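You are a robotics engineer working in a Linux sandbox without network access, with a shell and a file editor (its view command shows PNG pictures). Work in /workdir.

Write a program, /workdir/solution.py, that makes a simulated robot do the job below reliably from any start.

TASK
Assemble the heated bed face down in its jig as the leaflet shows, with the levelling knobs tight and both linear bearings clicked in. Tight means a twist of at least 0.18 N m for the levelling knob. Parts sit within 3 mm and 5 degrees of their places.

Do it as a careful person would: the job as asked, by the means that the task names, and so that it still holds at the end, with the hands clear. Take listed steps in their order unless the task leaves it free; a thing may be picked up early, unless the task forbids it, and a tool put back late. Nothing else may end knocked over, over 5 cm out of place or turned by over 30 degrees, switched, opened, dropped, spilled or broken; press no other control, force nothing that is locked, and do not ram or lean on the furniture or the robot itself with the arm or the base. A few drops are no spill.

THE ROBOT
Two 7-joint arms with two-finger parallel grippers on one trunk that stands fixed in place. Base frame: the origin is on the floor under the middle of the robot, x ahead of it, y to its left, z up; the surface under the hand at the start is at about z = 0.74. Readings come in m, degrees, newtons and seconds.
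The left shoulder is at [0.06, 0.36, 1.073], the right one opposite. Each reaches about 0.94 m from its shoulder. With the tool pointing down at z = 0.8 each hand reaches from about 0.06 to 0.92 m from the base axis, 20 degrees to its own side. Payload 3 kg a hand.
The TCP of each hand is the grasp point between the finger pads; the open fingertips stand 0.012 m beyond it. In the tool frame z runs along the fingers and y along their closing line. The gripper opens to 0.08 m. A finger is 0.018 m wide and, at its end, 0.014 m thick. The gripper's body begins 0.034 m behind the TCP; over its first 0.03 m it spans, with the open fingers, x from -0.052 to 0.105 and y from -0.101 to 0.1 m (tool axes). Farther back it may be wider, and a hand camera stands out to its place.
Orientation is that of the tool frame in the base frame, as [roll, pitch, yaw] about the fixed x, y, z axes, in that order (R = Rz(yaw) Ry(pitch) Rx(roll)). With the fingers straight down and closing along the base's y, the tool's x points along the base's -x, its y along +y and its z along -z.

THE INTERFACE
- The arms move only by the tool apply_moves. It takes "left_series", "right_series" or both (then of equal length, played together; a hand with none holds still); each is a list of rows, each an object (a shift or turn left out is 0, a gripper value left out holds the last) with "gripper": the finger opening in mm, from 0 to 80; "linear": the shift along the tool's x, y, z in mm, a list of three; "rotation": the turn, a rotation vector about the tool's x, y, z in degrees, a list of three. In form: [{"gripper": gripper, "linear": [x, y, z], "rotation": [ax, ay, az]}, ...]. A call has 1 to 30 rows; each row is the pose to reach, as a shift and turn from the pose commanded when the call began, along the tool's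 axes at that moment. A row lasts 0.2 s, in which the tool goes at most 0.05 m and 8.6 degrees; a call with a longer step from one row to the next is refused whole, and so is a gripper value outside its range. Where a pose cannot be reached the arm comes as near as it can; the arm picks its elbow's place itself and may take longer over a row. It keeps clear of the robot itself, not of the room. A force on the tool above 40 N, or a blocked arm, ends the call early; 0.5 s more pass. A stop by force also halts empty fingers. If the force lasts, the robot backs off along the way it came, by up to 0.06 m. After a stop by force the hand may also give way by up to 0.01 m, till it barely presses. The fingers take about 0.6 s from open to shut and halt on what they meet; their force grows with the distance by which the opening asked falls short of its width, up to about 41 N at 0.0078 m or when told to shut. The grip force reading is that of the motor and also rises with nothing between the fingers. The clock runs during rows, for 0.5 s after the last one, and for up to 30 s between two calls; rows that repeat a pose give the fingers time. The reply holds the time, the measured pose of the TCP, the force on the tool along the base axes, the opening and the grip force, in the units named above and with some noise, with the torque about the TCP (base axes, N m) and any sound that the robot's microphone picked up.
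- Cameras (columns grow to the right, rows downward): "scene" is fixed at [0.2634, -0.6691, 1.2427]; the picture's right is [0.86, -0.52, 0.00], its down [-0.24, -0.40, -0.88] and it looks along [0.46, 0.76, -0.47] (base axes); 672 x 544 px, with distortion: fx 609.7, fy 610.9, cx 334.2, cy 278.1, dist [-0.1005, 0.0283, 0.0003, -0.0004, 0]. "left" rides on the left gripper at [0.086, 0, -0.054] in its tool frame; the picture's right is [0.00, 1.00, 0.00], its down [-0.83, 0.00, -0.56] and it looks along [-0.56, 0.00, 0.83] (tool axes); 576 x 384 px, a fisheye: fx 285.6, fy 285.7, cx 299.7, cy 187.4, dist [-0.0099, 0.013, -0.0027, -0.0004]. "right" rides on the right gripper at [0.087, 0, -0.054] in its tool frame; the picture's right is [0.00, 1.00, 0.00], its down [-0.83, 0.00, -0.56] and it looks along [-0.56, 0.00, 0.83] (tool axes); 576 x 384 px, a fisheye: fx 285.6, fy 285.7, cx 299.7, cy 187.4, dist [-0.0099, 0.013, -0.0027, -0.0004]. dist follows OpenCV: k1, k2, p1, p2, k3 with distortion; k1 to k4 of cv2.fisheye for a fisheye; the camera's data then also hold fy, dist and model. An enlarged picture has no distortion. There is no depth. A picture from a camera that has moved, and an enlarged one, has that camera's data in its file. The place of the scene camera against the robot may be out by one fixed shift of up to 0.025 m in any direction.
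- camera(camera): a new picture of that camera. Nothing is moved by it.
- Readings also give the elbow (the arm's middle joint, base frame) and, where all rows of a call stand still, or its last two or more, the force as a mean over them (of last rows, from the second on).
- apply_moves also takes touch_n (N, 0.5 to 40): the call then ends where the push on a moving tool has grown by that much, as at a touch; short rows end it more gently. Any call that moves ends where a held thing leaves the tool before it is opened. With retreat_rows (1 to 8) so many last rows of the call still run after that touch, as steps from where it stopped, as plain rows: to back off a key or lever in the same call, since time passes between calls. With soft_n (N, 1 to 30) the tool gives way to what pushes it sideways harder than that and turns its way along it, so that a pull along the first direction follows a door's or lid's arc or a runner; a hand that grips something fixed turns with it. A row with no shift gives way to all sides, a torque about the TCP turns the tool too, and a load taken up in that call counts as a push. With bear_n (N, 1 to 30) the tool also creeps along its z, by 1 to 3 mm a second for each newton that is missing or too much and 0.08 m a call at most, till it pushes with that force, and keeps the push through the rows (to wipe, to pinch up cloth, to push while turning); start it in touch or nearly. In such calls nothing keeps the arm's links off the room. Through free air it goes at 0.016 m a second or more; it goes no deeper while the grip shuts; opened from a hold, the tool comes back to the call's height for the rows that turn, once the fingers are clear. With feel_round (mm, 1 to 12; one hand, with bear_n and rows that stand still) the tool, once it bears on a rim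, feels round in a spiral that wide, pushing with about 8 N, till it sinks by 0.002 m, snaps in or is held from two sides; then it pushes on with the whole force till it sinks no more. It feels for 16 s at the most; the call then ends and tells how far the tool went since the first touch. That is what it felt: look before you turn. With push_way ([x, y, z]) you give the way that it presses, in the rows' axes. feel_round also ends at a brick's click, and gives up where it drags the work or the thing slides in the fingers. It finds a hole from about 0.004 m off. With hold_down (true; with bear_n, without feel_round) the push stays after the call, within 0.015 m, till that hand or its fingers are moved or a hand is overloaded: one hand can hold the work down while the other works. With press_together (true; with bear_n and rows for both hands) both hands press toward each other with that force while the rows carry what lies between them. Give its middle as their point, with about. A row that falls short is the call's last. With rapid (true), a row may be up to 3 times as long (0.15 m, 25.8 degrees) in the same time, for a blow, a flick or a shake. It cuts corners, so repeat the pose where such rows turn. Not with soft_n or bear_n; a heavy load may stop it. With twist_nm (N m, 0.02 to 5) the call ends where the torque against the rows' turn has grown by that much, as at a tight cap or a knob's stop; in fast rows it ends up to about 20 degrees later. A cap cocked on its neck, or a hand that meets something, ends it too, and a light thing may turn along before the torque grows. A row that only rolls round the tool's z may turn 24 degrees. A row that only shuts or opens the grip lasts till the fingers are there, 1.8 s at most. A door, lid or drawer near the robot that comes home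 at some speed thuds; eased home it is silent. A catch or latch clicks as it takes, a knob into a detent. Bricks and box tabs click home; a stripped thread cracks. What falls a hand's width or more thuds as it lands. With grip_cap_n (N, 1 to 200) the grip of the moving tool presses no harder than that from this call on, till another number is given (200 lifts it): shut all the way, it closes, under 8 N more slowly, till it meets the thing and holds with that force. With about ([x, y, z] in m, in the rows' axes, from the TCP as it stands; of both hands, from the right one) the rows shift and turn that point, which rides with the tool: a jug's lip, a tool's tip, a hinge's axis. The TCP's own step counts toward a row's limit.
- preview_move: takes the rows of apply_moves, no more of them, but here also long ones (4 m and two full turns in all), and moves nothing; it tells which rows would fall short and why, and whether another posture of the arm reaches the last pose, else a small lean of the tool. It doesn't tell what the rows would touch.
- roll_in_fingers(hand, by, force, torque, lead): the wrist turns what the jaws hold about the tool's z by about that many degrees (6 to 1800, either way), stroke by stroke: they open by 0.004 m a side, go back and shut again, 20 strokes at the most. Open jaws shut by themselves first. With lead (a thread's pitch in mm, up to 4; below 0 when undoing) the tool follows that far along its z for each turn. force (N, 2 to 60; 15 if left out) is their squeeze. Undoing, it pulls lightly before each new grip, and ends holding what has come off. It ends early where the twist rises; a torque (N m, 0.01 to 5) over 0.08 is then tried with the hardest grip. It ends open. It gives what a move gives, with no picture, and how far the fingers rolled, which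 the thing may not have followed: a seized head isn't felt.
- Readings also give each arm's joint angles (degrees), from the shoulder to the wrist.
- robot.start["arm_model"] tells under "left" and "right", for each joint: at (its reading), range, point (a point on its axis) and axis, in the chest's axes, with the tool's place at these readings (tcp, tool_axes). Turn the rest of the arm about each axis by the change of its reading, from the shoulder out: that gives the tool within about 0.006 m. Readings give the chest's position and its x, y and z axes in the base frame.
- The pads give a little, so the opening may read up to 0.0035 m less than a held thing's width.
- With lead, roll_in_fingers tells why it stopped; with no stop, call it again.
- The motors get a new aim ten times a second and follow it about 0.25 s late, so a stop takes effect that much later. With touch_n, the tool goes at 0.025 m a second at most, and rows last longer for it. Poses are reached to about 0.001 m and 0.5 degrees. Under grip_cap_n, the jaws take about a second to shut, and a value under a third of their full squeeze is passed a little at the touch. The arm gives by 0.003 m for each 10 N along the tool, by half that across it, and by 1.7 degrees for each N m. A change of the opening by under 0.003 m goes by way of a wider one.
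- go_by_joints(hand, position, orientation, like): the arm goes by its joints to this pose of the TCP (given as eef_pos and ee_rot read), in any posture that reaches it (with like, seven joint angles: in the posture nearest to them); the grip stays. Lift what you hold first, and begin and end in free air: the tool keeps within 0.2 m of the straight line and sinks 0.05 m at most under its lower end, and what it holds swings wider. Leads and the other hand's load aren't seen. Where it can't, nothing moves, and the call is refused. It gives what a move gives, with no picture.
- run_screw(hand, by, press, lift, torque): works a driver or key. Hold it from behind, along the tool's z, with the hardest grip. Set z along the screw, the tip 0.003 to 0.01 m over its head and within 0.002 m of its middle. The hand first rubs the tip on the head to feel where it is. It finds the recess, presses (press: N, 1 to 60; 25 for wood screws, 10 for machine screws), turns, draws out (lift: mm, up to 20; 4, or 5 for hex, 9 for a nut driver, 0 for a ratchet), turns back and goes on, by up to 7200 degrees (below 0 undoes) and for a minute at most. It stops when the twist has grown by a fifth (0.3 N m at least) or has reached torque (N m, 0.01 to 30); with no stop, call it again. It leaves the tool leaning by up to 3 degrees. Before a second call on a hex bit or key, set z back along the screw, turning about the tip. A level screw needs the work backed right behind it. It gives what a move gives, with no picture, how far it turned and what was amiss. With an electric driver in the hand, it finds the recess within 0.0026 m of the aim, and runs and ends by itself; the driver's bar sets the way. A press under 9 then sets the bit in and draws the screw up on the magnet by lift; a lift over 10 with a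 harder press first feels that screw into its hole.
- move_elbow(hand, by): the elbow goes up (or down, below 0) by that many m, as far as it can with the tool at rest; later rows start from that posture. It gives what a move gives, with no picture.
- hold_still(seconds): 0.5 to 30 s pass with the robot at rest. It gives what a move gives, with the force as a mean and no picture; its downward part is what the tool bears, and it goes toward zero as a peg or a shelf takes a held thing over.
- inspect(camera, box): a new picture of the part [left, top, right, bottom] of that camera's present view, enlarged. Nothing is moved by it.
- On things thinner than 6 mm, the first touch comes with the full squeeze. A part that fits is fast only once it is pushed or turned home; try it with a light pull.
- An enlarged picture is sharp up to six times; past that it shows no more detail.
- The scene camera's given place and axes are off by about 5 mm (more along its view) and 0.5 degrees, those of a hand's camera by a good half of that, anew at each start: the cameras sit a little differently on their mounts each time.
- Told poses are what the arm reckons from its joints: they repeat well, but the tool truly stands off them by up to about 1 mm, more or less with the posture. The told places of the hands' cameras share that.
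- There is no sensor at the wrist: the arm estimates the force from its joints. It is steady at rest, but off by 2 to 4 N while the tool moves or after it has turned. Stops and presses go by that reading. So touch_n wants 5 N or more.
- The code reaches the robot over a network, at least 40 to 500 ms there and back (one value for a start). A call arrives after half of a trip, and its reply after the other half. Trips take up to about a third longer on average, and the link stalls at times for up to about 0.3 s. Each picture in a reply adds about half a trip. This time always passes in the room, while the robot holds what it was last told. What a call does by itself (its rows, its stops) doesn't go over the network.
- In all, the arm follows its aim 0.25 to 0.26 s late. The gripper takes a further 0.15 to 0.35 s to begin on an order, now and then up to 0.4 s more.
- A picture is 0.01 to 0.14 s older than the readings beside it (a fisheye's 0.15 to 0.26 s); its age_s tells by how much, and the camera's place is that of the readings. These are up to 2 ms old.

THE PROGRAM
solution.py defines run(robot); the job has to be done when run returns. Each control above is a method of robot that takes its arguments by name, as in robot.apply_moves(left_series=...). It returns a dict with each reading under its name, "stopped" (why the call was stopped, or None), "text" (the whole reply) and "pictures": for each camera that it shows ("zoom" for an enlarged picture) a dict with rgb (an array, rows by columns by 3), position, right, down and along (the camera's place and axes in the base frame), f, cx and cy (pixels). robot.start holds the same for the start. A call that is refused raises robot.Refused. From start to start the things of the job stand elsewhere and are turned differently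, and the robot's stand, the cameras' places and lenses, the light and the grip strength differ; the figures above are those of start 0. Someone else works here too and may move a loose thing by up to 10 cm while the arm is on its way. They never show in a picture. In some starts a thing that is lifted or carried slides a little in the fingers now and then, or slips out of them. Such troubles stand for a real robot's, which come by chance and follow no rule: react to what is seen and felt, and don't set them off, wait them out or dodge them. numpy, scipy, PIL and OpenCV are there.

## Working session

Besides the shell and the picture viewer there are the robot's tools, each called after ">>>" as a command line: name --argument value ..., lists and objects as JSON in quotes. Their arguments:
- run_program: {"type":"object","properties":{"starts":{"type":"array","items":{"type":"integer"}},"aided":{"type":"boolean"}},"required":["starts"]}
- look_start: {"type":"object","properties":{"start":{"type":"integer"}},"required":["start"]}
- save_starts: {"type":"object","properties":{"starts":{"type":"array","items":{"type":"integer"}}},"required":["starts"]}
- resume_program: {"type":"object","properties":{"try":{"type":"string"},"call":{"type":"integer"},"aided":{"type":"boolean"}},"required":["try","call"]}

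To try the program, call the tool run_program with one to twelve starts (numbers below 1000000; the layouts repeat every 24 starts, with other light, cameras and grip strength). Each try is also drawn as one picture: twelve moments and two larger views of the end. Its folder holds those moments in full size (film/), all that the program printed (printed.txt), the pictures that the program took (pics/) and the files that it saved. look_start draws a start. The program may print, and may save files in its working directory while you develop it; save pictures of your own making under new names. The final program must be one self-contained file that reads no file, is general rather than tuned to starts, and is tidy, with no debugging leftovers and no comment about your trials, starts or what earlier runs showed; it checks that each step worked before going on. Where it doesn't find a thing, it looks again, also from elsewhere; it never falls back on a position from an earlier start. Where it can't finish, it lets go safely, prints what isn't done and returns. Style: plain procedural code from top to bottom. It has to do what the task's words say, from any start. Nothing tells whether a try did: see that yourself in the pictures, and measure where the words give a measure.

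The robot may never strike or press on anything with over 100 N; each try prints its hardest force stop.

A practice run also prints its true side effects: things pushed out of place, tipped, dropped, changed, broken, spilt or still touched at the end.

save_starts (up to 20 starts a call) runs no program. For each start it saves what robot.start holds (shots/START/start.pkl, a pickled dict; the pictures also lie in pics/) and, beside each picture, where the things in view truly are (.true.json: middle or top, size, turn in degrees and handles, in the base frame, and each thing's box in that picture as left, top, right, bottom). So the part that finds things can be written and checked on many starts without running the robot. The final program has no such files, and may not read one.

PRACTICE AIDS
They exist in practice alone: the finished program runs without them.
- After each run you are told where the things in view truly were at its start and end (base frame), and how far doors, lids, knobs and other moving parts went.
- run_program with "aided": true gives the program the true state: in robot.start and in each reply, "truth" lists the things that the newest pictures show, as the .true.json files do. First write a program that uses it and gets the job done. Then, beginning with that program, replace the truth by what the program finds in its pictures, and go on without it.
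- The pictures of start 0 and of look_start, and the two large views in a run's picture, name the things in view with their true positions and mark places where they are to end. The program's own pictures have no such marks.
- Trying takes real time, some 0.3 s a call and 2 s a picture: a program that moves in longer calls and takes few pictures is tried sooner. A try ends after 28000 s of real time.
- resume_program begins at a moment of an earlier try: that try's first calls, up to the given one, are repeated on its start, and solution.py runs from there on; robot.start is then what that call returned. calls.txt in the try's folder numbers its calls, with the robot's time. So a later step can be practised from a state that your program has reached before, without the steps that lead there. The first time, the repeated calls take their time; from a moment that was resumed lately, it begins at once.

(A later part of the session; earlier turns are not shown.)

```bash
cd /workdir && cat src/a_geometry.py src/b_motion.py
```

```text
"""Assemble the heated bed in its jig, in the leaflet's order.

The hand cameras first chart the table from above. Each part is then picked out in that chart, located by fitting
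the outline of a simple solid to a close picture, taken, measured again in the fingers, lowered into its place and
checked. A part that the fitting hand cannot take as it lies is first set down upright on a free spot.

Lengths are in mm and angles in degrees. A pose is a 4 x 4 matrix, in the base frame unless said otherwise.
"""
from contextlib import suppress
from itertools import product, takewhile
from operator import itemgetter
from types import SimpleNamespace

import cv2
import numpy as np
from numpy.linalg import inv, norm
from scipy.ndimage import gaussian_filter1d, maximum_filter, median_filter, minimum_filter1d
from scipy.spatial.transform import Rotation


# ---------------------------------------------------------------- poses and solids

def frame(at=(0, 0, 0), yaw=0.0, turn=(0, 0, 0)):
    """The pose at a point, turned by yaw about z and then by a rotation vector."""
    pose = np.eye(4)
    pose[:3, :3] = cv2.Rodrigues(np.radians(np.array(turn, float)))[0] @ cv2.Rodrigues(np.radians([0.0, 0.0, yaw]))[0]
    pose[:3, 3] = at
    return pose


def apply(pose, points):
    return np.asarray(points, float) @ pose[:3, :3].T + pose[:3, 3]


def raised(pose, height):
    return frame((0, 0, height)) @ pose


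def turn_of(pose):
    return Rotation.from_matrix(pose[:3, :3]).as_rotvec(degrees=True)


def heading(vector):
    return np.degrees(np.arctan2(vector[1], vector[0]))


def swing(start, end):
    """The shortest rotation vector that takes one direction to another."""
    axis = np.cross(start, end)
    return axis / (norm(axis) + 1e-12) * np.degrees(np.arctan2(norm(axis), np.dot(start, end)))


def tilt(pose):
    return np.degrees(np.arccos(np.clip(pose[2, 2], -1, 1)))


def gripping(point, yaw, lean=0.0, roll=0.0):
    """The tool pose with the pads' ends at a point. A lean above 0 lowers the camera; a roll lowers one finger."""
    return frame(point, yaw) @ frame(turn=(roll, 0, 0)) @ frame(turn=(0, 180 - lean, 0)) @ frame((0, 0, -7))


def lattice(xs, ys, zs):
    return np.stack(np.meshgrid(xs, ys, zs, indexing='ij'), -1).reshape(-1, 3).astype(float)


def circle(radius, x=0.0, y=0.0, count=48):
    angle = np.arange(count) * 2 * np.pi / count
    return np.c_[x + radius * np.cos(angle), y + radius * np.sin(angle)]


def rectangle(x0, x1, y0, y1, radius=0.0):
    """An anticlockwise loop from the corner (x1, y1) on; a rounded corner has seven points."""
    x0, x1, y0, y1 = x0 + radius, x1 - radius, y0 + radius, y1 - radius
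    arc = np.linspace(0, np.pi / 2, 7 if radius else 1)
    return np.array([(x + radius * np.cos(angle), y + radius * np.sin(angle))
                     for k, (x, y) in enumerate([(x1, y1), (x0, y1), (x0, y0), (x1, y0)])
                     for angle in arc + k * np.pi / 2])


def prism(outer, z0, z1, holes=(), turn=(0, 0, 0), spacing=1.0):
    """A solid: its faces, and samples of its edges (point, direction, normals of the two faces that meet there)."""
    loops = [outer] + [hole[::-1] for hole in holes]
    ends = [[np.c_[loop, np.full(len(loop), z)] for loop in loops] for z in (z0, z1)]
    up = np.array([0.0, 0.0, 1.0])
    faces, edges = list(ends), []
    for low, high in zip(*ends):
        out = np.cross(low - np.roll(low, 1, 0), up)
        out /= norm(out, axis=1, keepdims=True)
        for i in range(len(low)):
            faces.append([[low[i - 1], low[i], high[i], high[i - 1]]])
            for a, b, other in ((low[i - 1], low[i], -up), (high[i - 1], high[i], up),
                                (low[i - 1], high[i - 1], out[i - 1])):
                count = max(1, round(norm(b - a) / spacing))
                edges += [(a + (b - a) * (k + 0.5) / count, (b - a) / norm(b - a), out[i], other)
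                          for k in range(count)]
    pose = frame(turn=turn)
    return SimpleNamespace(faces=[[apply(pose, loop) for loop in face] for face in faces], edges=apply(pose, edges))


def union(*solids):
    return SimpleNamespace(faces=[face for solid in solids for face in solid.faces],
                           edges=np.concatenate([solid.edges for solid in solids]))


def lowest(solid, pose):
    return apply(pose, solid.edges[:, 0])[:, 2].min()


def guide_solid():
    """Origin under the screw hole; the pin hole and the cable channel lie toward -x."""
    plate = rectangle(-36.8, 9.1, -8, 8, 3.2)
    return union(prism(plate, 0, 2.5, [circle(4.5, x, 0, 24) for x in (0, -18)]),
                 prism(plate, 2.5, 3, [circle(2.9, x, 0, 24) for x in (0, -18)]),
                 prism(rectangle(-36.8, -23.2, -7.9, 18.7), 3, 7.8),
                 prism(rectangle(-36.8, -33.6, -7.9, 18.7), 7.8, 13.9),
                 prism(rectangle(-26.4, -23.2, -7.9, 18.7), 7.8, 13.9))


def carriage_solid():
    """The plate alone. Origin under its middle, x along the bearings."""
    bar = rectangle(60, 80, -80, 80, 9)
    half = np.r_[[[60, -50]], bar[14:], bar[:14], [[60, 50]]]
    plate = np.r_[half, -half]
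    return union(prism(plate, 0, 2.5, [circle(4.5, x, y, 16) for x, y in SCREWS], spacing=2),
                 prism(plate, 2.5, 3, [circle(3, x, y, 16) for x, y in SCREWS], spacing=2))


def clips_solid():
    """The black bearing clips and the black block on the carriage."""
    boxes = [(13, 23, 26.2, 28.6, 14.5), (13, 23, 45.4, 47.8, 14.5), (13, 23, 28.6, 45.4, 5.6),
             (23, 26, 26.2, 47.8, 9)]
    return union(prism(rectangle(-14.8, 14.8, -6.9, 6.9), 3, 18.6),
                 *[prism(rectangle(*sorted((u * x0, u * x1)), *sorted((v * y0, v * y1))), 3, top)
                   for (x0, x1, y0, y1, top), u, v in product(boxes, (-1, 1), (-1, 1))])


def knob_solid():
    lobed = circle(19.25 + 0.77 * np.cos(np.arange(96) * np.pi / 4), count=96)
    return union(prism(circle(7, count=24), 0, 3.4), prism(lobed, 3.4, 13))


def pads_solid(gap):
    """What a hand's camera sees of the two black finger pads, in the tool frame."""
    side = np.r_[rectangle(-8.7, 8.7, -9, 12, 5)[:14], [[-8.7, -5.4], [8.7, -5.4]]]
    front = np.r_[side[:7], [[8.6, -5.4], [8.7, -5.4]]]
    return union(*[prism(loop, start, start + thick, turn=(90, 0, 0))
                   for loop, thick in ((side, 7.5), (front, 9.5)) for start in (gap / 2, -gap / 2 - thick)])


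def hand_solid(gap):
    """The fingers and the lower edge of the gripper's body, slightly oversize, in the tool frame."""
    finger = np.array([(-12.5, 0), (6, 0), (6, 6), (26, 14), (26, 9), (36, 9), (36, 30), (26, 28), (-12.5, 15)])
    finger = finger + (0, gap / 2 - 0.4)
    return union(prism(finger, -9.5, 9.5, turn=(0, 90, 0), spacing=99),
                 prism(finger[::-1] * (1, -1), -9.5, 9.5, turn=(0, 90, 0), spacing=99),
                 *[prism(rectangle(-20, 0, y, y + 40), -45, -32, spacing=99) for y in range(-100, 100, 40)])


def hand_points(gap):
    """The points of the fingertips, the gripper's body and the camera that would touch something first."""
    across = np.linspace(-101, 101, 21)
    return np.r_[lattice([-9, -3, 3, 9], np.outer((-1, 1), gap / 2 + np.array([-2, 2, 6, 10, 14])).ravel(), [12]),
                 lattice([-25, 25], across, [-34]), lattice([-53, 35], across, [-46]),
                 lattice([70, 87, 103], range(-20, 21, 10), [-52])]


# ---------------------------------------------------------------- the robot, the bed and the parts

TABLE = 740.0
CRUISE = TABLE + 72                             # a height of the TCP at which a held part clears the assembly
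SIDE = {'left': 1, 'right': -1}
OTHER = {'left': 'right', 'right': 'left'}
SHOULDER = {'left': np.array([60.0, 360.0, 1073.0]), 'right': np.array([60.0, -360.0, 1073.0])}
DOWN = frame(turn=(0, 180, 0))                  # fingers down, camera toward the robot
MOUNT = frame((86, 0, -54), 90, (0, -34.2, 0))  # a hand's camera in its tool frame, before calibration
UP = np.array([0.0, 0.0, 1.0])

# The bed's frame lies on the table under its middle, with x toward the leaflet. The first screw has the pin beside it.
SCREWS = [(70, -70), (70, 70), (-70, 70), (-70, -70)]
SCREW_TOP = 37.0
PITCH, THREAD = 0.8, 4.9    # the screws' pitch, and the height over its seat at which a knob meets the thread
TIGHT = 0.18                # N m
BED = prism(rectangle(-90, 90, -90, 90), 2.9, 3, spacing=2)
BED.edges = BED.edges[abs(BED.edges[:, 0, :2]).min(1) < 54]     # the jig hides the corners

# A colour is (red - green, blue - green) over the brightness, in a picture balanced so that the table is neutral.
GREY, TEAL = (-0.1, 0.29), (-0.55, 0.35)


def kind(name, solid, colour, middle, radius, grips, spins, rests, lean=0.0, tube=False):
    """A kind of part.

    grips lists (point, closing line, width) in the part's frame; it is fitted with the first one, at the given lean.
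    spins tells how often it repeats in a turn about z, rests lists the turns in which it can lie besides upright.
    A tube is the same either way up, and the pads' grooves centre it.
    """
    twins = [frame(middle, 360 * k / spins, (flip, 0, 0)) @ frame(-np.array(middle))
             for flip in ((0, 180) if tube else (0,)) for k in range(spins)]
    point, line, width = grips[0]
    return SimpleNamespace(name=name, solid=solid, colour=colour, middle=np.array(middle, float), radius=radius,
                           grips=grips, hold=gripping(point, heading(line) - 90, lean), width=width, twins=twins,
                           rests=[(0, 0, 0)] + rests, tube=tube)


GUIDE = kind('cable guide', guide_solid(), (1.1, 0.05), (-17, 3, 6), 28,
             [((-30, 14.2, 9.8), (-1, 0, 0), 13.5), ((-30, 14.2, 9.8), (1, 0, 0), 13.5),
              ((-30, 5.4, 8), (0, 1, 0), 27), ((-30, 5.4, 8), (0, -1, 0), 27)],
             1, [(90, 0, 0), (-90, 0, 0), (180, 0, 0), (0, -90, 0)], lean=6)
SHORT_SPACER = kind('short spacer', prism(circle(8), 0.3, 14.7), (-0.33, 1.0), (0, 0, 7.5), 11,
                    [((0, 0, 8), (0, 1, 0), 16), ((0, 0, 7.5), (0, 0, 1), 15)], 24, [(90, 0, 0)], tube=True)
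SPACER = kind('spacer', prism(circle(8), 0.3, 17.7), (0.7, -0.52), (0, 0, 9), 12,
              [((0, 0, 11), (0, 1, 0), 16), ((0, 0, 9), (0, 0, 1), 18)], 24, [(90, 0, 0)], tube=True)
CARRIAGE = kind('carriage', carriage_solid(), GREY, (0, 0, 3), 110, [((0, 0, 10), (0, 1, 0), 14)], 2, [])
KNOB = kind('knob', knob_solid(), (0.07, -0.72), (0, 0, 8), 21,
            [((0, 0, 7), (0, 1, 0), 39.5)], 12, [(180, 0, 0), (90, 0, 0)])
BEARING = kind('bearing', prism(circle(7.5), -22.3, 22.3, turn=(0, 90, 0)), (-0.08, 0.22), (0, 0, 0), 24,
               [((0, 0, -1.3), (0, 1, 0), 14.5), ((0, 0, 0), (-1, 0, 0), 44.5)], 2, [])
CLIPS = clips_solid()
SEAL = prism(circle(6.3), -22.5, -22.4, turn=(0, 90, 0))    # a bearing's black end, toward the camera when held

job = SimpleNamespace()     # the robot, its latest readings and what has been seen; filled by run()


class Unfinished(Exception):
    """The job cannot go on; the message tells why."""


# ---------------------------------------------------------------- moving

def send(control, **arguments):
    """Call one of the robot's controls and keep the readings and the sounds of its reply."""
    reply = getattr(job.robot, control)(**arguments)
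    job.readings.update(reply)
    job.heard += str(reply.get('heard', ''))
    return reply


def tool(hand):
    pose = frame(np.array(job.readings[hand + '_eef_pos']) * 1000)
    pose[:3, :3] = Rotation.from_euler('xyz', job.readings[hand + '_ee_rot'], degrees=True).as_matrix()
    return pose


def gap(hand):
    return job.readings[hand + '_finger_gap'] * 1000


def holding(hand):
    return gap(hand) > 2 and job.readings[hand + '_finger_force'] > 8


def lean_and_twist(hand, pose):
    """A tool pose's lean from the vertical (a rotation vector) and about the angle that it asks of the last joint."""
    lean = swing(-UP, pose[:3, 2])
    yaw = heading(-(frame(turn=-lean) @ pose)[:3, 0])
    return lean, (SIDE[hand] * (yaw - heading(pose[:3, 3] - SHOULDER[hand])) + 230) % 360 - 230


def strain(hand, pose):
    """How far the last joint is from the middle of its range, in right angles."""
    return abs(lean_and_twist(hand, pose)[1] + 50) / 90


def stretch(hand, pose):
    """The distance from the shoulder to the wrist's centre that a tool pose needs; 719 mm with a straight arm."""
    shoulder = apply(inv(pose), SHOULDER[hand])
    return np.hypot(norm(shoulder[:2]) - 88, shoulder[2] + 207)


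def reachable(hand, pose):
    out = (pose[:3, 3] - SHOULDER[hand])[:2]
    pointing_out = np.degrees(np.arcsin(pose[:2, 2] @ out / norm(out)))     # the sixth joint limits this
    return (240 < stretch(hand, pose) < 717 and -190 < lean_and_twist(hand, pose)[1] < 80
            and pointing_out < (norm(out) - 310) / 6)


def leeway(pose, points):
    """How far some points of the tool frame keep from the leaflets, which lean back from their feet."""
    x, y, z = apply(pose, points).T
    return (np.interp(y, GRID[0, :, 1], job.backdrop) + 0.55 * (z - TABLE) - x).min()


def path(hand, start, goal, step):
    """Tool poses along a straight line, gentle at both ends, turning the way that the last joint allows."""
    (lean0, twist0), (lean1, twist1) = lean_and_twist(hand, start), lean_and_twist(hand, goal)
    yaw0 = heading(start[:3, 3] - SHOULDER[hand]) + SIDE[hand] * twist0
    yaw1 = heading(goal[:3, 3] - SHOULDER[hand]) + SIDE[hand] * twist1
    shift = goal[:3, 3] - start[:3, 3]
    count = int(max(norm(shift) / step, np.hypot(yaw1 - yaw0, norm(lean1 - lean0)) / 7) + 0.9)
    shares = np.append(np.arange(0.5, count) / count, 1) if count else []
    return [frame(start[:3, 3] + s * shift, yaw0 + s * (yaw1 - yaw0), lean0 + s * (lean1 - lean0)) @ DOWN
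            for s in shares]


def play(hand, steps, **options):
    """Go through tool poses and finger openings. Tells whether nothing stopped the hand.

    The rows of a call count from the pose that was last commanded, so that is kept as the hand's aim.
    """
    for first in range(0, len(steps), 30):
        start, rows = job.aim[hand], []
        for step in steps[first:first + 30]:
            if np.ndim(step):
                job.aim[hand] = step
            local = inv(start) @ job.aim[hand]
            rows.append(dict(linear=local[:3, 3].round(4).tolist(), rotation=turn_of(local).round(4).tolist()))
            if not np.ndim(step):
                rows[-1]['gripper'] = float(np.clip(step, 0, 80))
        reply = send('apply_moves', **{hand + '_series': rows}, **options)
        astray = inv(job.aim[hand]) @ tool(hand)
        if reply['stopped'] or 'out of reach' in reply['text'] or norm(astray[:3, 3]) > 15 or norm(turn_of(astray)) > 4:
            job.aim[hand] = tool(hand)
            return False
    return True


def fly(hand, *goals, step=40.0):
    """Go through free air from pose to pose. There the tool follows its aim, so the reading corrects the aim."""
    poses = [pose for start, goal in zip((tool(hand),) + goals, goals) for pose in path(hand, start, goal, step)]
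    poses.append(goals[-1])
    if not all(play(hand, poses[first:first + 24]) for first in range(0, len(poses), 24)):
        return False
    off = inv(goals[-1]) @ tool(hand)
    share = 1.0 if norm(off[:3, 3]) > 1.5 or norm(turn_of(off)) > 1 else 0.35
    job.aim[hand] = goals[-1] @ frame(share * off[:3, 3], turn=share * turn_of(off))
    return True


def creep(hand, goal, touch=10, step=3.5):
    """Go slowly to a tool pose. Tells whether the hand got there without touching anything."""
    return play(hand, path(hand, tool(hand), goal, step) + [goal], touch_n=touch)


def cruising(pose):
    return raised(pose, max(0, CRUISE - pose[2, 3]))


def cross(hand, goal, load=None):
    """Go to a tool pose above all that lies on the table, drawing back from the leaflets where they are in the way."""
    points = hand_points(80) if load is None else np.r_[hand_points(80), load]
    start, end = cruising(tool(hand)), cruising(goal)
    for back in (0, 50, 100, 160):
        way = [start, frame((-back, 0, 0)) @ start, frame((-back, 0, 0)) @ end, end]
        poses = [pose for a, b in zip(way, way[1:]) for pose in path(hand, a, b, 20)]
        if all(leeway(pose, points) > 8 and stretch(hand, pose) < 718 for pose in poses):
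            break
    return fly(hand, *way, goal)


def wound(hand):
    """Whether the upper arm has turned so far about itself that it costs reach."""
    return abs(job.readings[hand + '_joint angles'][2]) > 70


def park(hand):
    place = frame((500, 540 * SIDE[hand], 980)) @ DOWN
    if norm((tool(hand) - place)[:3, 3]) > 20 and cross(hand, place) and wound(hand):
        with suppress(job.robot.Refused):
            send('go_by_joints', hand=hand, position=job.readings[hand + '_eef_pos'],
                 orientation=job.readings[hand + '_ee_rot'], like=[0, 10, 0, 130, 0, 50, 0])
            job.aim[hand] = tool(hand)


def travel(hand, goal, load=None):
    """Get the other hand out of the way and go to a tool pose, with a load given as points in the tool frame."""
    park(OTHER[hand])
    if load is None and wound(hand):
        park(hand)
    return cross(hand, goal, load)


def let_go(hand, opening=0):
    """Take the push off, open a little or to a given opening, rise and open fully."""
    play(hand, [tool(hand), max(opening, gap(hand) + 4.5)])
    fly(hand, raised(job.aim[hand], 55), step=14)
    play(hand, [80])
```

```bash
cd /workdir && cat src/f_take.py
```

```text
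# ---------------------------------------------------------------- taking a part

LEANS = (0, 15, 32, -20, -35, -48)      # at the extremes the camera or the gripper's body is as low as the fingertips
SIDESTEPS = ((0, 0), (-12, 0), (12, 0), (0, -14), (0, 14), (0, -27), (0, 27))   # (roll, shift along the closing line)
DRAG = 60
# Where a fingertip finds a hold on a part that lies flat, and the yaw along which it can then push.
HOOKS = {KNOB.name: [((-1, 0, 11), 0)],
         BEARING.name: [((-15, -11, 5), 90), ((15, -11, 5), 90), ((-26, 0, 5), 0)],
         GUIDE.name: [((-30, 5, 11), 0), ((-30, 5, 11), 180), ((-30, -13, 5), 90), ((-30, 24, 5), -90)]}


def relief():
    """A chart of how high things stand over the table, or may stand where they are not known."""
    off_bed = abs(apply(inv(job.bed), GRID))[..., :2]
    jig = (off_bed.max(2) < 110) & (off_bed.min(2) > 58)
    image = clutter(job.chart) * np.select([jig, off_bed[..., 1] < WORKPLACE[1]], [7, 42], 75)
    image = np.where(floor_at(GRID) > TABLE, floor_at(GRID) - TABLE, image)
    known = [apply(job.bed, [(x, y, SCREW_TOP)]) for x, y in SCREWS]
    known += [apply(pose, (CLIPS if part is CARRIAGE else part.solid).edges[:, 0]) for part, pose in job.fitted]
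    points, tops = np.concatenate(known), np.zeros_like(image)
    np.maximum.at(tops, tuple(np.int32(cells(points) + 0.5).T[::-1]), points[:, 2] - TABLE + 6)
    return cv2.GaussianBlur(np.float32(np.maximum(image, maximum_filter(tops, 5))), (0, 0), 1.0)


def crowding(heights, pose, opening):
    """About how many of the hand's lowest points, and of those between its fingertips, would be inside something."""
    between = lattice([-9, -3, 3, 9], np.arange(6 - opening / 2, opening / 2 - 4, 4), [12])
    points = apply(pose, np.r_[hand_points(opening), between])
    return np.clip((TABLE + sample(heights, cells(points), 75) - points[:, 2]) / 8, 0, 1).sum()


def righting(held):
    """The lean of the tool that brings a held part nearest to upright, and the tilt that is then left."""
    lean = np.clip(heading((-held[2, 2], -held[0, 2])), min(LEANS), max(LEANS))
    return lean, tilt(gripping((0, 0, 0), 0, lean) @ held)


def resemblance(grip, other):
    """2 for grips that are about the same, 1 for those that close along the same line, and else 0."""
    off = inv(other) @ grip
    in_line = abs(off[1, 1]) > 0.93 and norm(off[:3, 3]) < 40
    return in_line * (2 if norm(off[:3, 3]) + norm(turn_of(off)) / 2 < 10 else 1)


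def plan_grip(hand, fitter, part, pose, failed):
    """The best grip of a hand on a part as it lies, given the tool poses that have failed, or None.

    It is ready if the part can be fitted with it; otherwise it serves to bring the part nearer or to right it.
    """
    heights, floor, options = relief(), lowest(part.solid, pose), []
    for twin, (point, line, width), lean, (roll, shift) in product(part.twins, part.grips, LEANS, SIDESTEPS):
        lying, opening = pose @ twin, width + 10 + 2 * abs(shift)
        across, contact = lying[:3, :3] @ line, apply(lying, point)
        if opening > 80 or abs(across[2]) >= 0.5:
            continue
        ready = (hand, (point, line, width), lean, roll, shift) == (fitter, part.grips[0], 0, 0, 0) and tilt(lying) < 8
        centred = lying @ part.hold if ready else gripping(contact, heading(across) - 90, lean, roll)
        points = hand_points(opening)
        lift = max(0, max(floor + 1, contact[2] - 6.5) - apply(centred, points)[:, 2].min())
        grip, held = raised(centred, lift) @ frame((0, shift, 0)), inv(raised(centred, lift)) @ lying
        if lift < 8.5 and reachable(hand, grip) and leeway(grip, points) > 3:
            x, y, z = apply(held, part.solid.edges[:, 0]).T
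            under_fingers = np.any((abs(x) < 9) & (z < 11) & (abs(abs(y) - width / 2 - 11) < 7))
            cost = (crowding(heights, grip, opening) + 10 * under_fingers + 3 * (not ready) + 3 * abs(across[2])
                    + righting(held)[1] / 6 + abs(lean) / 25 + abs(roll) * width / 50 + 1.6 * abs(shift) ** 0.5
                    + lift / 2 + strain(hand, grip) ** 2 / 2 + max(0, stretch(hand, grip) - 705) / 10
                    + max(0, 15 - leeway(grip, points)) / 8 + 4 * sum(resemblance(grip, other) for other in failed))
            options.append((cost, SimpleNamespace(hand=hand, pose=grip, lying=lying, held=held, width=width,
                                                  opening=opening, ready=ready)))
    return min(options, key=itemgetter(0))[1] if options else None


def pick(hand, part, grip):
    """Look at a part once more from above a planned grip, take it and lift it. Tells whether it is held."""
    if not travel(hand, raised(grip.pose, max(58, 1.35 * part.radius))):
        return False
    pose, share = measure_loose(look_at(hand, apply(grip.lying, part.middle), part.radius + 14), part, grip.lying)
    if share < 0.6:
        return False
    goal = pose @ inv(grip.lying) @ grip.pose
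    play(hand, [grip.opening])
    if fly(hand, raised(goal, 22)):
        creep(hand, goal)
    if norm((tool(hand) - goal)[:3, 3]) < 4.5:
        play(hand, [0], grip_cap_n=200)
        if abs(gap(hand) - grip.width) < 3.5 and fly(hand, cruising(raised(goal, 20)), step=20) and holding(hand):
            return True
    let_go(hand, grip.opening)
    return False


def plan_hook(hand, part, pose):
    """The two tool poses between which a corner of the shut fingers hooks a part and draws it along, or None."""
    heights, points, stances, options = relief(), hand_points(0), [], []
    for twist, lean, roll in product(range(-140, 41, 5), range(-48, 41, 8), range(-28, 29, 4)):
        stance = gripping((0, 0, 0), heading(pose[:3, 3] - SHOULDER[hand]) + SIDE[hand] * twist, lean, roll)
        tips, body = apply(stance, points[points[:, 2] > 0]), apply(stance, points[points[:, 2] < 0])
        corner = tips[tips[:, 2].argmin()]
        if min(abs(lean), abs(roll)) > 10:
            stances.append((frame(-corner) @ stance, body[:, 2].min() - corner[2]))
    for twin, (point, yaw) in product(part.twins, HOOKS.get(part.name, [])):
        spots = apply(pose @ twin @ frame(point, yaw), [(0, 0, 0), (DRAG, 0, 0)])
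        farther = np.diff(norm(spots - SHOULDER[hand], axis=1))[0]
        for stance, clearance in stances if farther < 12 and tilt(pose) < 15 else []:
            ends = [frame(spot) @ stance for spot in spots]
            if all(reachable(hand, end) for end in ends):
                margin = min(15, 719 - stretch(hand, ends[0]), spots[0, 2] + clearance - TABLE,
                             *[leeway(end, points) for end in ends])
                if margin > 1:
                    options.append((sum(crowding(heights, end, 0) for end in ends) + farther / 5 - margin,
                                    [raised(end, -2) for end in ends]))
    return min(options, key=itemgetter(0))[1] if options else None


def plan_pinch(hand, part, pose):
    """The two tool poses between which the fingers, at the arm's full reach, draw a part by its near side, or None."""
    lane = frame((*SHOULDER[hand][:2], TABLE), heading(apply(pose, part.middle) - SHOULDER[hand]))
    out = apply(inv(lane) @ pose, part.solid.edges[:, 0])[:, 0]
    for x in np.arange(out.mean(), out.min() + 3, -2):
        ends = [lane @ gripping((x - back, 0, 10.5), 180, min(LEANS)) for back in (0, DRAG)]
        if all(reachable(hand, end) and leeway(end, hand_points(80)) > 1 for end in ends):
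            return ends
    return None


def drag(hand, part, pose):
    """Draw a part that no grip reaches a little way over the table: nearer, or clear of a leaflet."""
    pinch = plan_pinch(hand, part, pose)
    start, end = pinch or plan_hook(hand, part, pose) or (None, None)
    if start is None:
        return
    play(hand, [70 if pinch else 0])
    if travel(hand, raised(start, 22)) and creep(hand, start, 14):
        play(hand, [0] if pinch else [frame((x, y, 0)) @ start for x, y in circle(3, count=10) if part is KNOB])
        play(hand, path(hand, start, end, 3.5) + [end], touch_n=14)
    let_go(hand)


def plan_set_down(hand, fitter, part, held):
    """A tool pose that sets a held part down on a free spot, as upright as can be and handy for the fitter."""
    heights, lean, options = relief(), righting(held)[0], []
    room = cv2.distanceTransform(np.uint8((heights < 12) & (floor_at(GRID) == TABLE)), cv2.DIST_L2, 5) * CELL
    spots = lattice(range(400, 640, 20), range(-400, 401, 20), [TABLE + 10])
    spots = spots[[all(handy(h, spot, 700) for h in (hand, fitter)) for spot in spots]]
    cramp = np.maximum(0, part.radius + 60 - sample(room, cells(spots))) / 6
    cramp += norm(spots - tool(hand)[:3, 3], axis=1) / 300
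    for k, yaw in product(np.argsort(cramp)[:15], range(0, 360, 15)):
        pose = gripping(spots[k], yaw, lean)
        pose = raised(pose, TABLE - min(lowest(part.solid, pose @ held), apply(pose, hand_points(0))[:, 2].min() - 1))
        if reachable(hand, pose):
            awkward = min(strain(fitter, pose @ held @ twin @ part.hold) for twin in part.twins[:12])
            options.append((cramp[k] + crowding(heights, pose, gap(hand) + 10) + strain(hand, pose) / 2
                            + 2 * awkward ** 2, pose))
    if not options:
        raise Unfinished(f'there is no free spot for the {part.name}')
    return min(options, key=itemgetter(0))[1]


def set_down(hand, fitter, part, held):
    """Set a held part down on a free spot, which is looked at from above first."""
    seen = measure_held(hand, part, held)
    held = held if seen is None else seen
    load = apply(held, part.solid.edges[::20, 0])
    for _ in range(3):
        goal = plan_set_down(hand, fitter, part, held)
        if not travel(hand, cruising(goal), load):
            break
        paint_chart(look(hand), (part, tool(hand) @ held))
        if sample(relief(), cells(apply(goal, load)), 75).max() < 20:
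            if fly(hand, raised(goal, 24), step=20):
                creep(hand, raised(goal, -1))
            let_go(hand)
            return
    put_down(hand)


def put_down(hand):
    """Lower what a hand may hold till it rests, and let go."""
    if holding(hand):
        creep(hand, raised(job.aim[hand], TABLE - tool(hand)[2, 3]), 7, 2)
    let_go(hand)


def handy(hand, spot, distance):
    return norm((spot - SHOULDER[hand])[:2]) < distance and spot[1] * SIDE[hand] > -190


def best_spot(part, fitter, misses):
    """The chart's most promising place for a part, given the places where taking one has failed, or None."""
    rated = [(min(score, 0.4) - 0.18 * sum(norm(spot - miss) < 20 for miss in misses), spot)
             for score, spot in spot_parts(part)]
    rated = [(score + 0.15 * (floor_at(spot) > TABLE) - norm(spot - SHOULDER[fitter]) / 5000, spot)
             for score, spot in rated if score > 0.1]
    return max(rated, key=itemgetter(0))[1] if rated else None


def take(fitter, part):
    """Get a part of a kind into the fitter's hand, in the grip for fitting it. Gives its pose in the tool frame."""
    misses, failed, height = [], [], 85 + 0.9 * part.radius
    for _ in range(30):
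        spot = best_spot(part, fitter, misses)
        if spot is None or len(misses) > 5:
            survey()
            misses = []
            continue
        nearer = min(SIDE, key=lambda h: norm(spot - SHOULDER[h]))
        hand = fitter if handy(fitter, spot, 780) else nearer
        view = glance(hand, spot, height)
        pose = locate(hand, part, spot)
        misses.append(spot)
        if pose is None:
            continue
        wipe_chart(view, part, pose)
        grip = plan_grip(hand, fitter, part, pose, failed) or plan_grip(OTHER[hand], fitter, part, pose, failed)
        if grip is None:
            if floor_at(spot) == TABLE:
                drag(nearer, part, pose)
            survey()
            continue
        if not pick(grip.hand, part, grip):
            failed.append(grip.pose)
        elif grip.ready:
            return grip.held
        else:
            set_down(grip.hand, fitter, part, grip.held)
            misses.pop()
        glance(grip.hand, tool(grip.hand)[:3, 3], height)
    raise Unfinished(f'no {part.name} could be found and taken')


def retrieve_bearing(hand, before):
    """Put a bearing that has fallen on the assembly back on the table, given views from before its fall."""
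    failed = []
    for _ in range(4):
        pose = spot_stray(before, overlook(hand))
        grip = None if pose is None else plan_grip(hand, None, BEARING, pose, failed)
        if grip is None:
            return
        if pick(hand, BEARING, grip):
            set_down(hand, hand, BEARING, grip.held)
        failed.append(grip.pose)
```

```bash
cd /workdir && cat src/g_fit.py
```

```text
# ---------------------------------------------------------------- fitting a part

def plan_seat(part, place):
    """The hand that fits a part at a place on the bed, and that place turned as suits the hand."""
    options = []
    for hand, twin in product(SIDE, part.twins):
        pose = job.bed @ place @ twin @ part.hold
        room = leeway(pose, hand_points(50))
        if tilt(twin) < 1 and reachable(hand, pose) and room > 0:
            cost = (3 * (hand == 'right') + strain(hand, pose) + max(0, 25 - room) / 8
                    + max(0, stretch(hand, pose) - 711))
            options.append((cost, hand, place @ twin))
    if not options:
        raise Unfinished(f'no hand reaches the place of the {part.name}')
    return min(options, key=itemgetter(0))[1:]


def height_over(hand, pose):
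    return tool(hand)[2, 3] - pose[2, 3]


def stir(hand, end, radius):
    """Circle over a tool pose with a light push, so that a part which rests on a rim finds its way in."""
    pressed = raised(end, height_over(hand, end) - 4)
    play(hand, [pressed] + [frame((x, y, 0)) @ pressed for x, y in circle(radius, count=10)] + [pressed])


def sink(hand, end, stages):
    """Lower a held part to a tool pose by stages, each a little past a height at which it may catch."""
    for height in stages:
        for radius in (1.5, 2.2, 3.0, None):
            creep(hand, raised(end, height))
            if height_over(hand, end) < max(height, 1.3) + 1.5:
                break
            if radius is None or not holding(hand):
                return False
            stir(hand, end, radius)
        end = frame((*(tool(hand) - end)[:2, 3], 0)) @ end
    return holding(hand)


def click_in(hand, end):
    """Press a held bearing into its clips till it is heard to snap in."""
    for depth, radius in ((2.5, 0), (5, 1.2), (5, 2.0), (9, 0)):
        creep(hand, raised(end, -depth), 8 + depth)
        if radius and holding(hand) and not clicked():
            stir(hand, end, radius)
        if clicked() or not holding(hand):
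            break
    return clicked()


def clicked():
    """Whether a bearing was heard to snap in, and not to pop out again."""
    return max(job.heard.rfind('snap'), job.heard.rfind('click')) > job.heard.rfind('pop')


def entry_height(part, seat):
    """The height over its seat at which a part meets the screw or the clips."""
    return 10 if part is BEARING else job.bed[2, 3] + SCREW_TOP - seat[2, 3]


def insert(hand, part, held, seat):
    """Carry a held part over its seat, measure it in the fingers and lower it. Tells whether it went in."""
    entry = entry_height(part, seat)
    for _ in range(3):
        if not travel(hand, cruising(raised(seat @ inv(held), entry + 12)), apply(held, part.solid.edges[::20, 0])):
            return False
        held = measure_held(hand, part, held) if holding(hand) else None
        if held is None or not within(part, held @ part.hold, 7, 10):
            return False
        end = seat @ inv(held)
        if not fly(hand, raised(end, entry + 4), step=10):
            return False
        if part is BEARING:
            went_in = click_in(hand, end)
        elif part is KNOB:
            went_in = sink(hand, raised(end, THREAD), [3.5, -2.5])
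        elif part is SHORT_SPACER:  # the fingers stay above the cable channel; it slides down the rest by itself
            went_in = sink(hand, end, [entry - 5, 10])
        else:
            went_in = sink(hand, end, [entry - 5.5, -2.5])
        if went_in or not holding(hand):
            return went_in
    return False


def tighten(hand, seat, height):
    """Run the knob between the fingers down its screw from a height. Tells whether it stood the twist that is tight.

    The squeeze is limited, so the fingers slip before the thread suffers. The torque reading has an offset that
    changes with the arm's posture, so the twist is taken as what goes when the fingers open, over several strokes.
    """
    def free(angle):
        pose = seat @ KNOB.hold @ frame(yaw=angle)
        return strain(hand, pose) < 1.2 and leeway(pose, hand_points(50)) > 3

    def rolled(start, end, rate, height, drop=0.0):
        shares = np.linspace(0, 1, int(abs(end - start) / rate - 0.01) + 2)[1:]
        return [raised(axis, height - s * drop) @ frame(yaw=start + s * (end - start)) for s in shares]

    def tight():
        return sum(twist >= TIGHT for twist in twists[-6:]) >= 4

    first = -30 * len(list(takewhile(free, range(-30, -151, -30))))
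    last = max(first + 30, 30 * len(list(takewhile(free, range(30, min(first + 181, 151), 30)))))
    axis, twists = seat @ KNOB.hold, []
    axis[:2, 3] = tool(hand)[:2, 3]
    play(hand, [tool(hand), 56, *path(hand, tool(hand), raised(axis, height), 5)])
    while len(twists) < 24 and not tight():
        back = rolled(heading((inv(axis) @ job.aim[hand])[:3, 0]), first, 15, height)
        if not (play(hand, [*back, back[-1], 0], grip_cap_n=30) and holding(hand)):
            return False
        stroke = min(last - first, max(height / PITCH * 360 + 1, 35 + 10 * (len(twists) % 3)))
        drop = min(stroke / 360 * PITCH, height)
        turned = play(hand, rolled(first, first + stroke, 15 if height else 10, height - 1, drop))
        height, shut = height - drop, job.readings[hand + '_ft_torque'][2]
        play(hand, [56])
        if height <= 0:
            twists.append(shut - job.readings[hand + '_ft_torque'][2])
        elif not turned:
            return False
    if 'crack' in job.heard:
        raise Unfinished('a thread was heard to strip')
    return tight()


def bring(hand, part, seat):
    """Fetch a part, put it in its seat and let go. Tells whether it was felt or heard to go home."""
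    held = take(hand, part)
    home = insert(hand, part, held, seat)
    if home and part is KNOB:
        home = tighten(hand, seat, THREAD)
    elif not home and holding(hand):
        fly(hand, cruising(raised(tool(hand), 10)), step=10)
        set_down(hand, hand, part, held)
        return False
    let_go(hand)
    return home


def mend(hand, part, pose, seat):
    """Take hold of a part that is on its place but not home, and finish it. Tells whether it went home."""
    height = pose[2, 3] - seat[2, 3]
    grip = (raised(seat, height) if len(part.twins) > 2 else pose) @ part.hold
    play(hand, [part.width + 8])
    home = fly(hand, raised(grip, 22)) and creep(hand, grip) and play(hand, [0]) and holding(hand)
    if home and part is KNOB:
        home = tighten(hand, seat, np.clip(height, 0, THREAD))
    elif home and part is BEARING:
        home = click_in(hand, seat @ part.hold)
    elif home:
        home = insert(hand, part, inv(part.hold), seat)
    let_go(hand)
    return home


def fit_part(part, place):
    """Fit one part at a place on the bed and check it."""
    hand, place = plan_seat(part, place)
    before = overlook(hand) if part is BEARING else None
    pose, job.heard = None, ''
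    for _ in range(7):
        measure_bed(hand)
        seat = job.bed @ place
        home = bring(hand, part, seat) if pose is None else mend(hand, part, pose, seat)
        pose = measure_fitted(hand, part, seat)
        fast = clicked() if part is BEARING else home or part is not KNOB
        if pose is not None and fast and within(part, inv(seat) @ pose, 2.8, 4.5):
            job.fitted.append((part, seat))
            return
        if pose is None:
            if part is BEARING:
                retrieve_bearing(hand, before)
            survey()
    raise Unfinished(f'the {part.name} would not go in')


# ---------------------------------------------------------------- the job

def find_bed():
    for _ in range(3):
        survey()
        pose = spot_bed()
        if pose is not None:
            job.bed = pose
            job.backdrop = spot_backdrop()
            return
    raise Unfinished('the jig is not found')


def run(robot):
    job.robot, job.readings, job.heard = robot, dict(robot.start), ''
    job.aim = {hand: tool(hand) for hand in SIDE}
    job.lens = {hand: robot.start['pictures'][hand] for hand in SIDE}
    job.wood = {hand: np.float32(np.median(job.lens[hand]['rgb'][20:200, 100:480], axis=(0, 1))) for hand in SIDE}
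    job.mount = {hand: MOUNT for hand in SIDE}
    job.bed, job.backdrop, job.fitted, job.surveys = frame(), GRID[-1, :, 0], [], 0

    steps = [(GUIDE, frame((*SCREWS[0], 3), -90)), (SHORT_SPACER, frame((*SCREWS[0], 6)))]
    steps += [(SPACER, frame((x, y, 3))) for x, y in SCREWS[1:]]
    steps += [(CARRIAGE, frame((0, 0, 21), -90))]
    steps += [(KNOB, frame((x, y, 24))) for x, y in SCREWS]
    steps += [(BEARING, frame((x, 0, 34.5), -90)) for x in (37, -37)]
    try:
        find_bed()
        hand = plan_seat(*steps[0])[0]
        align_camera(hand)
        for part, place in steps:
            fit_part(part, place)
        measure_bed(hand)
        print('The heated bed is assembled.')
    except (Unfinished, robot.Refused) as reason:
        print(f'Stopped: {reason}. Not done:', ', '.join(part.name for part, _ in steps[len(job.fitted):]))
        for hand in SIDE:
            job.aim[hand] = tool(hand)
            put_down(hand)
    for hand in SIDE:
        park(hand)
```

```bash
cd /workdir && cat src/c_vision.py src/d_chart.py
```

```text
# ---------------------------------------------------------------- pictures and outlines

def make_view(hand, picture):
    """A picture with its camera's pose and lens, its colours against the table's, and a mask of the hand in it."""
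    balanced = cv2.GaussianBlur(np.float32(picture['rgb']), (0, 0), 0.7) / job.wood[hand]
    light = balanced.mean(2) + 0.05
    view = SimpleNamespace(eye=tool(hand) @ job.mount[hand], lens=picture, light=light,
                           colour=(balanced[..., ::2] - balanced[..., 1:2]) / light[..., None])
    view.hidden = cv2.dilate(silhouette(view, hand_solid(gap(hand)), tool(hand)), np.ones((7, 7), np.uint8))
    return view


def look(hand):
    return make_view(hand, send('camera', camera=hand)['pictures'][hand])


def look_at(hand, point, radius):
    """An enlarged view of what lies within a radius of a point."""
    camera = SimpleNamespace(eye=tool(hand) @ job.mount[hand], lens=job.lens[hand])
    size = np.array(camera.lens['rgb'].shape[1::-1])
    centre = np.clip(project(camera, point), 10, size - 10)
    half = np.clip(camera.lens['f'] * radius / norm(point - camera.eye[:3, 3]), 45, 190)
    box = np.r_[np.maximum(centre - half, 0), np.minimum(centre + half, size)]
    return make_view(hand, send('inspect', camera=hand, box=[int(edge) for edge in box])['pictures']['zoom'])


def project(view, points):
    local, lens = apply(inv(view.eye), points), view.lens
    if lens.get('model') == 'fisheye':
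        off = norm(local[..., :2], axis=-1, keepdims=True) + 1e-9
        angle = np.arctan2(off, local[..., 2:])
        flat = local[..., :2] / off * angle * np.polyval([*lens['dist'][::-1], 1], np.minimum(angle, 1.3) ** 2)
    else:
        flat = local[..., :2] / np.maximum(local[..., 2:], 1.0)
    return flat * lens['f'] + (lens['cx'], lens['cy'])


def sample(image, pixels, outside=None):
    """The image's values at an array of pixels; beyond its border the given value, or else the border's own."""
    grid = np.float32(pixels).reshape(len(pixels), -1, 2)
    border = dict(borderMode=cv2.BORDER_REPLICATE) if outside is None else dict(borderValue=outside)
    return cv2.remap(image, grid, None, cv2.INTER_LINEAR, **border).reshape(pixels.shape[:-1] + image.shape[2:])


def likeness(view, colour):
    """About 1 where the view has that colour, 0 on the table and on other colours."""
    scaled = np.float32(colour) / np.dot(colour, colour)
    along, across = view.colour @ scaled, view.colour @ (scaled[::-1] * (1, -1))
    return np.float32(np.clip(np.minimum(along, 3 - along) - 2 * np.maximum(abs(across) - 0.2, 0), 0, 1))


def dimness(view):
    """About 1 on the bed and 0 on the carriage, which is as grey as the bed but brighter."""
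    return np.float32(np.clip((0.85 - view.light) / 0.25, 0, 1))


def darkness(view):
    return np.float32(np.clip(-np.log(view.light + 0.1) / 1.5, 0, 1))


def silhouette(view, solid, pose):
    mask = np.zeros(view.light.shape, np.uint8)
    loops = [loop for face in solid.faces for loop in face]
    pixels = np.clip(project(view, apply(pose, np.concatenate(loops))), -1500, 2000)
    loops = iter(np.split(np.int32(np.round(pixels * 16)), np.cumsum([len(loop) for loop in loops])))
    for face in solid.faces:
        cv2.fillPoly(mask, [next(loops) for _ in face], 1, shift=4)
    return mask


def hide(view, things):
    """Mask some (part, pose) pairs in a view."""
    for part, pose in things:
        view.hidden |= cv2.dilate(silhouette(view, part.solid, pose), np.ones((11, 11), np.uint8))


def floor_at(spots):
    """The height of the table, the bed or the fitted carriage, whichever is on top at one or more spots."""
    x, y, _ = np.moveaxis(abs(apply(inv(job.bed), spots)), -1, 0)
    carriage = any(part is CARRIAGE for part, _ in job.fitted) & (np.maximum(x, y) < 80) & ((x < 50) | (y > 60))
    return TABLE + 3 * (np.maximum(x, y) < 90) + 21 * carriage


def under_carriage(view, points):
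    """Which points the fitted carriage hides in a view."""
    sight, depth = view.eye[:3, 3] - points, TABLE + 23 - points[:, 2]
    return (depth > 3) & (floor_at(points + sight * (depth / sight[:, 2])[:, None]) > TABLE + 3)


def outline(view, solid, pose):
    """The visible samples of a solid's outline: their points on the solid, their pixels and outward normals."""
    point, along, first, second = solid.edges.transpose(1, 0, 2)
    sight = point - apply(inv(pose), view.eye[:3, 3])
    rim = (sight * first).sum(1) * (sight * second).sum(1) < 0
    point, along, out = point[rim], along[rim], (first + second)[rim]
    pixel = project(view, apply(pose, point))
    normal = (project(view, apply(pose, point + 0.1 * along)) - pixel)[:, ::-1] * (1, -1)
    normal *= np.sign((normal * (project(view, apply(pose, point + 0.1 * out)) - pixel)).sum(1, keepdims=True))
    normal /= norm(normal, axis=1, keepdims=True) + 1e-12
    seen = (sample(silhouette(view, solid, pose), pixel + 2 * normal, 1) == 0) & (sample(view.hidden, pixel, 1) == 0)
    seen &= ~under_carriage(view, apply(pose, point))
    return point[seen], pixel[seen], normal[seen]


def find_steps(image, pixel, normal, span):
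    """How far along each normal, within a span, the image drops most steeply, and by how much it drops."""
    stride = max(0.8, span / 6) / 3
    offset = np.arange(-span - 9 * stride, span + 9.1 * stride, stride)
    profile = sample(image, pixel[:, None] + offset[:, None] * normal[:, None])
    drop, offset = -7.5 * gaussian_filter1d(profile, 3, axis=1, order=1)[:, 9:-9], offset[9:-9]
    peak = (drop[:, 1:-1] >= drop[:, :-2]) & (drop[:, 1:-1] > drop[:, 2:])
    rating = np.where(peak, drop[:, 1:-1], 0) * np.exp(-0.7 * (offset[1:-1] / span) ** 2)
    best = rating.argmax(1) + 1
    before, top, after = (drop[np.arange(len(pixel)), best + k] for k in (-1, 0, 1))
    fine = np.clip(0.5 * (before - after) / np.minimum(before - 2 * top + after, -1e-9), -0.5, 0.5)
    return offset[best] + fine * stride, np.where(rating.max(1) > 0, top, 0)


def fit(sights, solid, guess, axes, doubt, reach):
    """Shift and turn a solid till its outline lies on the edges of what is bright in some (view, image) pairs.

    doubt tells how far the guess may be off along and about the given axes, reach how far in pixels.
    Gives the pose and the share of the outline that found its edge.
    """
    change, doubt = np.zeros(6), np.array(doubt, float) + 1e-6

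    def posed(by):
        return axes @ frame(by[:3], turn=by[3:]) @ inv(axes) @ guess

    for span in [s for s in (90, 60, 40, 24, 16, 10, 6, 4, 4) if s <= reach]:
        found = []
        for view, image in sights:
            point, pixel, normal = outline(view, solid, posed(change))
            if len(point):
                moved = np.array([project(view, apply(posed(change + 0.01 * unit), point)) for unit in np.eye(6)])
                found.append((((moved - pixel) * normal).sum(2).T * 100, *find_steps(image, pixel, normal, span)))
        if not found:
            return guess, 0.0
        slope, miss, drop = (np.concatenate(column) for column in zip(*found))
        trust, step = np.clip((drop - 0.05) / 0.2, 0, 1), np.zeros(6)
        for scale in span * np.array([1, 0.6, 0.4, 0.3, 0.25, 0.25]):
            weighted = slope.T * trust / (1 + ((miss - slope @ step) / scale) ** 2) ** 2 * 400 / len(miss) / span ** 2
            step = np.linalg.solve(weighted @ slope + np.diag(doubt ** -2), weighted @ miss - change / doubt ** 2)
        change += step
    return posed(change), np.mean((abs(miss - slope @ step) < 2.5) & (trust > 0.1))


def calibrate(hand):
    """Correct the place of a hand's camera by where it sees the open finger pads."""
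    pose = tool(hand)
    views = [look_at(hand, apply(pose, (0, side * (gap(hand) / 2 + 4), 3)), 22) for side in (-1, 1)]
    for view in views:
        view.hidden[:] = 0
    sights = [(view, -np.log(np.maximum(view.light, 0.3))) for view in views]
    seen, share = fit(sights, pads_solid(gap(hand)), pose, pose, (4, 4, 4, 0.4, 0, 0.4), 90)
    if share > 0.45:
        job.mount[hand] = inv(seen) @ pose @ job.mount[hand]


# ---------------------------------------------------------------- the chart of the table

CELL = 2.0
GRID = lattice(np.arange(260, 1060, CELL), np.arange(-660, 760, CELL), [TABLE + 5]).reshape(400, -1, 3)
WORKPLACE = (400, 510)      # how far from the bed's middle its parts are sought, along x and y
LOOKOUTS = [(400, 150), (690, 150), (690, 430), (400, 450)]     # for the left hand; mirrored for the right


def cells(points):
    """Where points lie in the chart, as pixels."""
    return (np.asarray(points)[..., 1::-1] - GRID[0, 0, 1::-1]) / CELL


def clutter(view):
    """0 on the bare table, 1 on anything else."""
    return np.float32(np.clip(np.maximum(norm(view.colour, axis=-1) / 0.08 - 1.2, 3.5 - 10 * view.light), 0, 1))


def blank_chart():
    """The table from above: its colours, how aslant each spot was seen, and votes on whether it is bare."""
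    shape = GRID.shape[:2]
    return SimpleNamespace(colour=np.zeros(shape + (2,), np.float32), light=np.zeros(shape, np.float32),
                           slant=np.full(shape, 2.0), bare=np.zeros(shape))


def paint_chart(view, *held):
    """Enter a view in the chart, leaving out the small fitted parts and a held (part, pose)."""
    hide(view, [(part, pose) for part, pose in job.fitted if part is not CARRIAGE] + list(held))
    pixels, sight, chart = project(view, GRID), GRID - view.eye[:3, 3], job.chart
    seen = (sample(view.hidden, pixels, 1) == 0) & (sight @ view.eye[:3, 2] > 0.55 * norm(sight, axis=2))
    slant = norm(sight[..., :2], axis=2) / -sight[..., 2]
    fresh = seen & (slant < np.maximum(chart.slant, 0.9))
    chart.colour[fresh] = sample(view.colour, pixels)[fresh]
    chart.light[fresh] = sample(view.light, pixels)[fresh]
    chart.slant[fresh] = slant[fresh]
    chart.bare += (seen & (slant < 2)) * (0.6 - cv2.medianBlur(sample(clutter(view), pixels), 5))


def wipe_chart(view, part, pose):
    """Take a part off the chart, as a view has entered it."""
    mask = sample(silhouette(view, part.solid, pose), project(view, GRID), 0)
    mask = cv2.dilate(mask, cv2.getStructuringElement(cv2.MORPH_ELLIPSE, (5, 5))) > 0
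    job.chart.colour[mask], job.chart.light[mask], job.chart.slant[mask] = 0, 1, 2


def survey():
    """Chart the whole table, each time from other places, and calibrate a camera that still needs it."""
    job.chart, job.surveys = blank_chart(), job.surveys + 1
    shift = frame([(-30, -40, -40), (0, 0, 0), (30, 50, -20)][job.surveys % 3])
    for hand in ('right', 'left'):
        for x, y in LOOKOUTS[::-SIDE[hand]]:
            travel(hand, shift @ frame((x, y * SIDE[hand], 1000)) @ DOWN)
            if job.mount[hand] is MOUNT:
                calibrate(hand)
            paint_chart(look(hand))


def hover(hand, spot, height, twist=0):
    """Bring a hand as nearly over a spot as it gets."""
    out = (spot - SHOULDER[hand]) * (1, 1, 0)
    for distance in np.arange(max(norm(out), 330), 320, -15):
        x, y, _ = SHOULDER[hand] + distance * out / norm(out)
        pose = frame((x, y, TABLE + height), heading(out) + twist * SIDE[hand]) @ DOWN
        if stretch(hand, pose) < 700 and leeway(pose, hand_points(80)) > 15:
            break
    travel(hand, pose)


def glance(hand, spot, height):
    """Look at a spot from above and enter that view in the chart."""
    hover(hand, spot, height)
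    view = look(hand)
    paint_chart(view)
    return view


def stand_out(image, mask, margin, weight=2):
    """For each place of a mask's centre, by how much the image is brighter under the mask than in a margin round it."""
    ring = cv2.dilate(mask, cv2.getStructuringElement(cv2.MORPH_ELLIPSE, (2 * margin + 1,) * 2)) - mask
    kernel = mask / max(mask.sum(), 1) - weight * ring / max(ring.sum(), 1)
    return cv2.filter2D(image, -1, np.float32(kernel), borderType=cv2.BORDER_REPLICATE)


def footprint(solid, pose, radius):
    """A solid that lies round the origin, as the chart would show it."""
    half = int(radius / CELL) + 8
    above = SimpleNamespace(eye=frame((0, 0, 1e4), 90, (0, 180, 0)), light=np.zeros((2 * half + 1,) * 2),
                            lens=dict(f=1e4 / CELL, cx=half, cy=half))
    return silhouette(above, solid, pose)


def spot_bed():
    """The bed's rough pose, by the four corners of its jig, or None."""
    corner = np.array([(106, 106), (62, 106), (62, 91), (91, 91), (91, 62), (106, 62)])
    jig = union(*[prism(corner, 0, 6, turn=(0, 0, yaw), spacing=99) for yaw in (0, 90, 180, 270)])
    yaws, teal = range(-12, 13, 2), likeness(job.chart, TEAL)
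    scores = np.array([stand_out(teal, footprint(jig, frame(yaw=yaw), 130), 3) for yaw in yaws])
    k, row, column = np.unravel_index(scores.argmax(), scores.shape)
    return frame((*GRID[row, column, :2], TABLE), yaws[k]) if scores.max() > 0.15 else None


def spot_backdrop():
    """For each column of the chart, the x beyond the bed where the bare table ends for good: the foot of a leaflet."""
    patches = cv2.connectedComponents(np.uint8((job.chart.bare > 0) | (GRID[..., 0] < job.bed[0, 3] + 110)))[1]
    bare = np.uint8(patches == patches[0, 0])
    bare[-1] = 0
    ahead = cv2.dilate(bare, np.ones((65, 1), np.uint8), anchor=(0, 0))
    return minimum_filter1d(median_filter(GRID[ahead.argmin(0), 0, 0], 61), 7)


def spot_parts(part):
    """The likely places of loose parts of a kind, as (score, point)."""
    image, off_bed = likeness(job.chart, part.colour), abs(apply(inv(job.bed), GRID))[..., :2]
    if part is SPACER:      # the tape in the middle of the bed has its colour
        image[off_bed.max(2) < 13] *= 0.3
    elif part is CARRIAGE:
        image *= 1 - dimness(job.chart) * (off_bed.max(2) < 93)
    elif part is BEARING:   # its sides mirror the table, which leaves a narrow grey streak
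        image[off_bed.max(2) < 93] = 0
        image = np.sqrt(cv2.morphologyEx(image, cv2.MORPH_TOPHAT, np.ones((11, 11), np.uint8)))
    turns = [frame(yaw=yaw) @ frame(-part.middle) for yaw in range(0, 360 // len(part.twins), 10)]
    score = np.max([stand_out(image, footprint(part.solid, turn, part.radius), 6) for turn in turns], axis=0)
    score *= (GRID[..., 0] < np.minimum(job.backdrop, 1020) - 4) & (off_bed < WORKPLACE).all(2)
    peaks = np.argwhere((score == maximum_filter(score, part.radius)) & (score > 0.12))
    return [(score[row, column], GRID[row, column]) for row, column in peaks]
```

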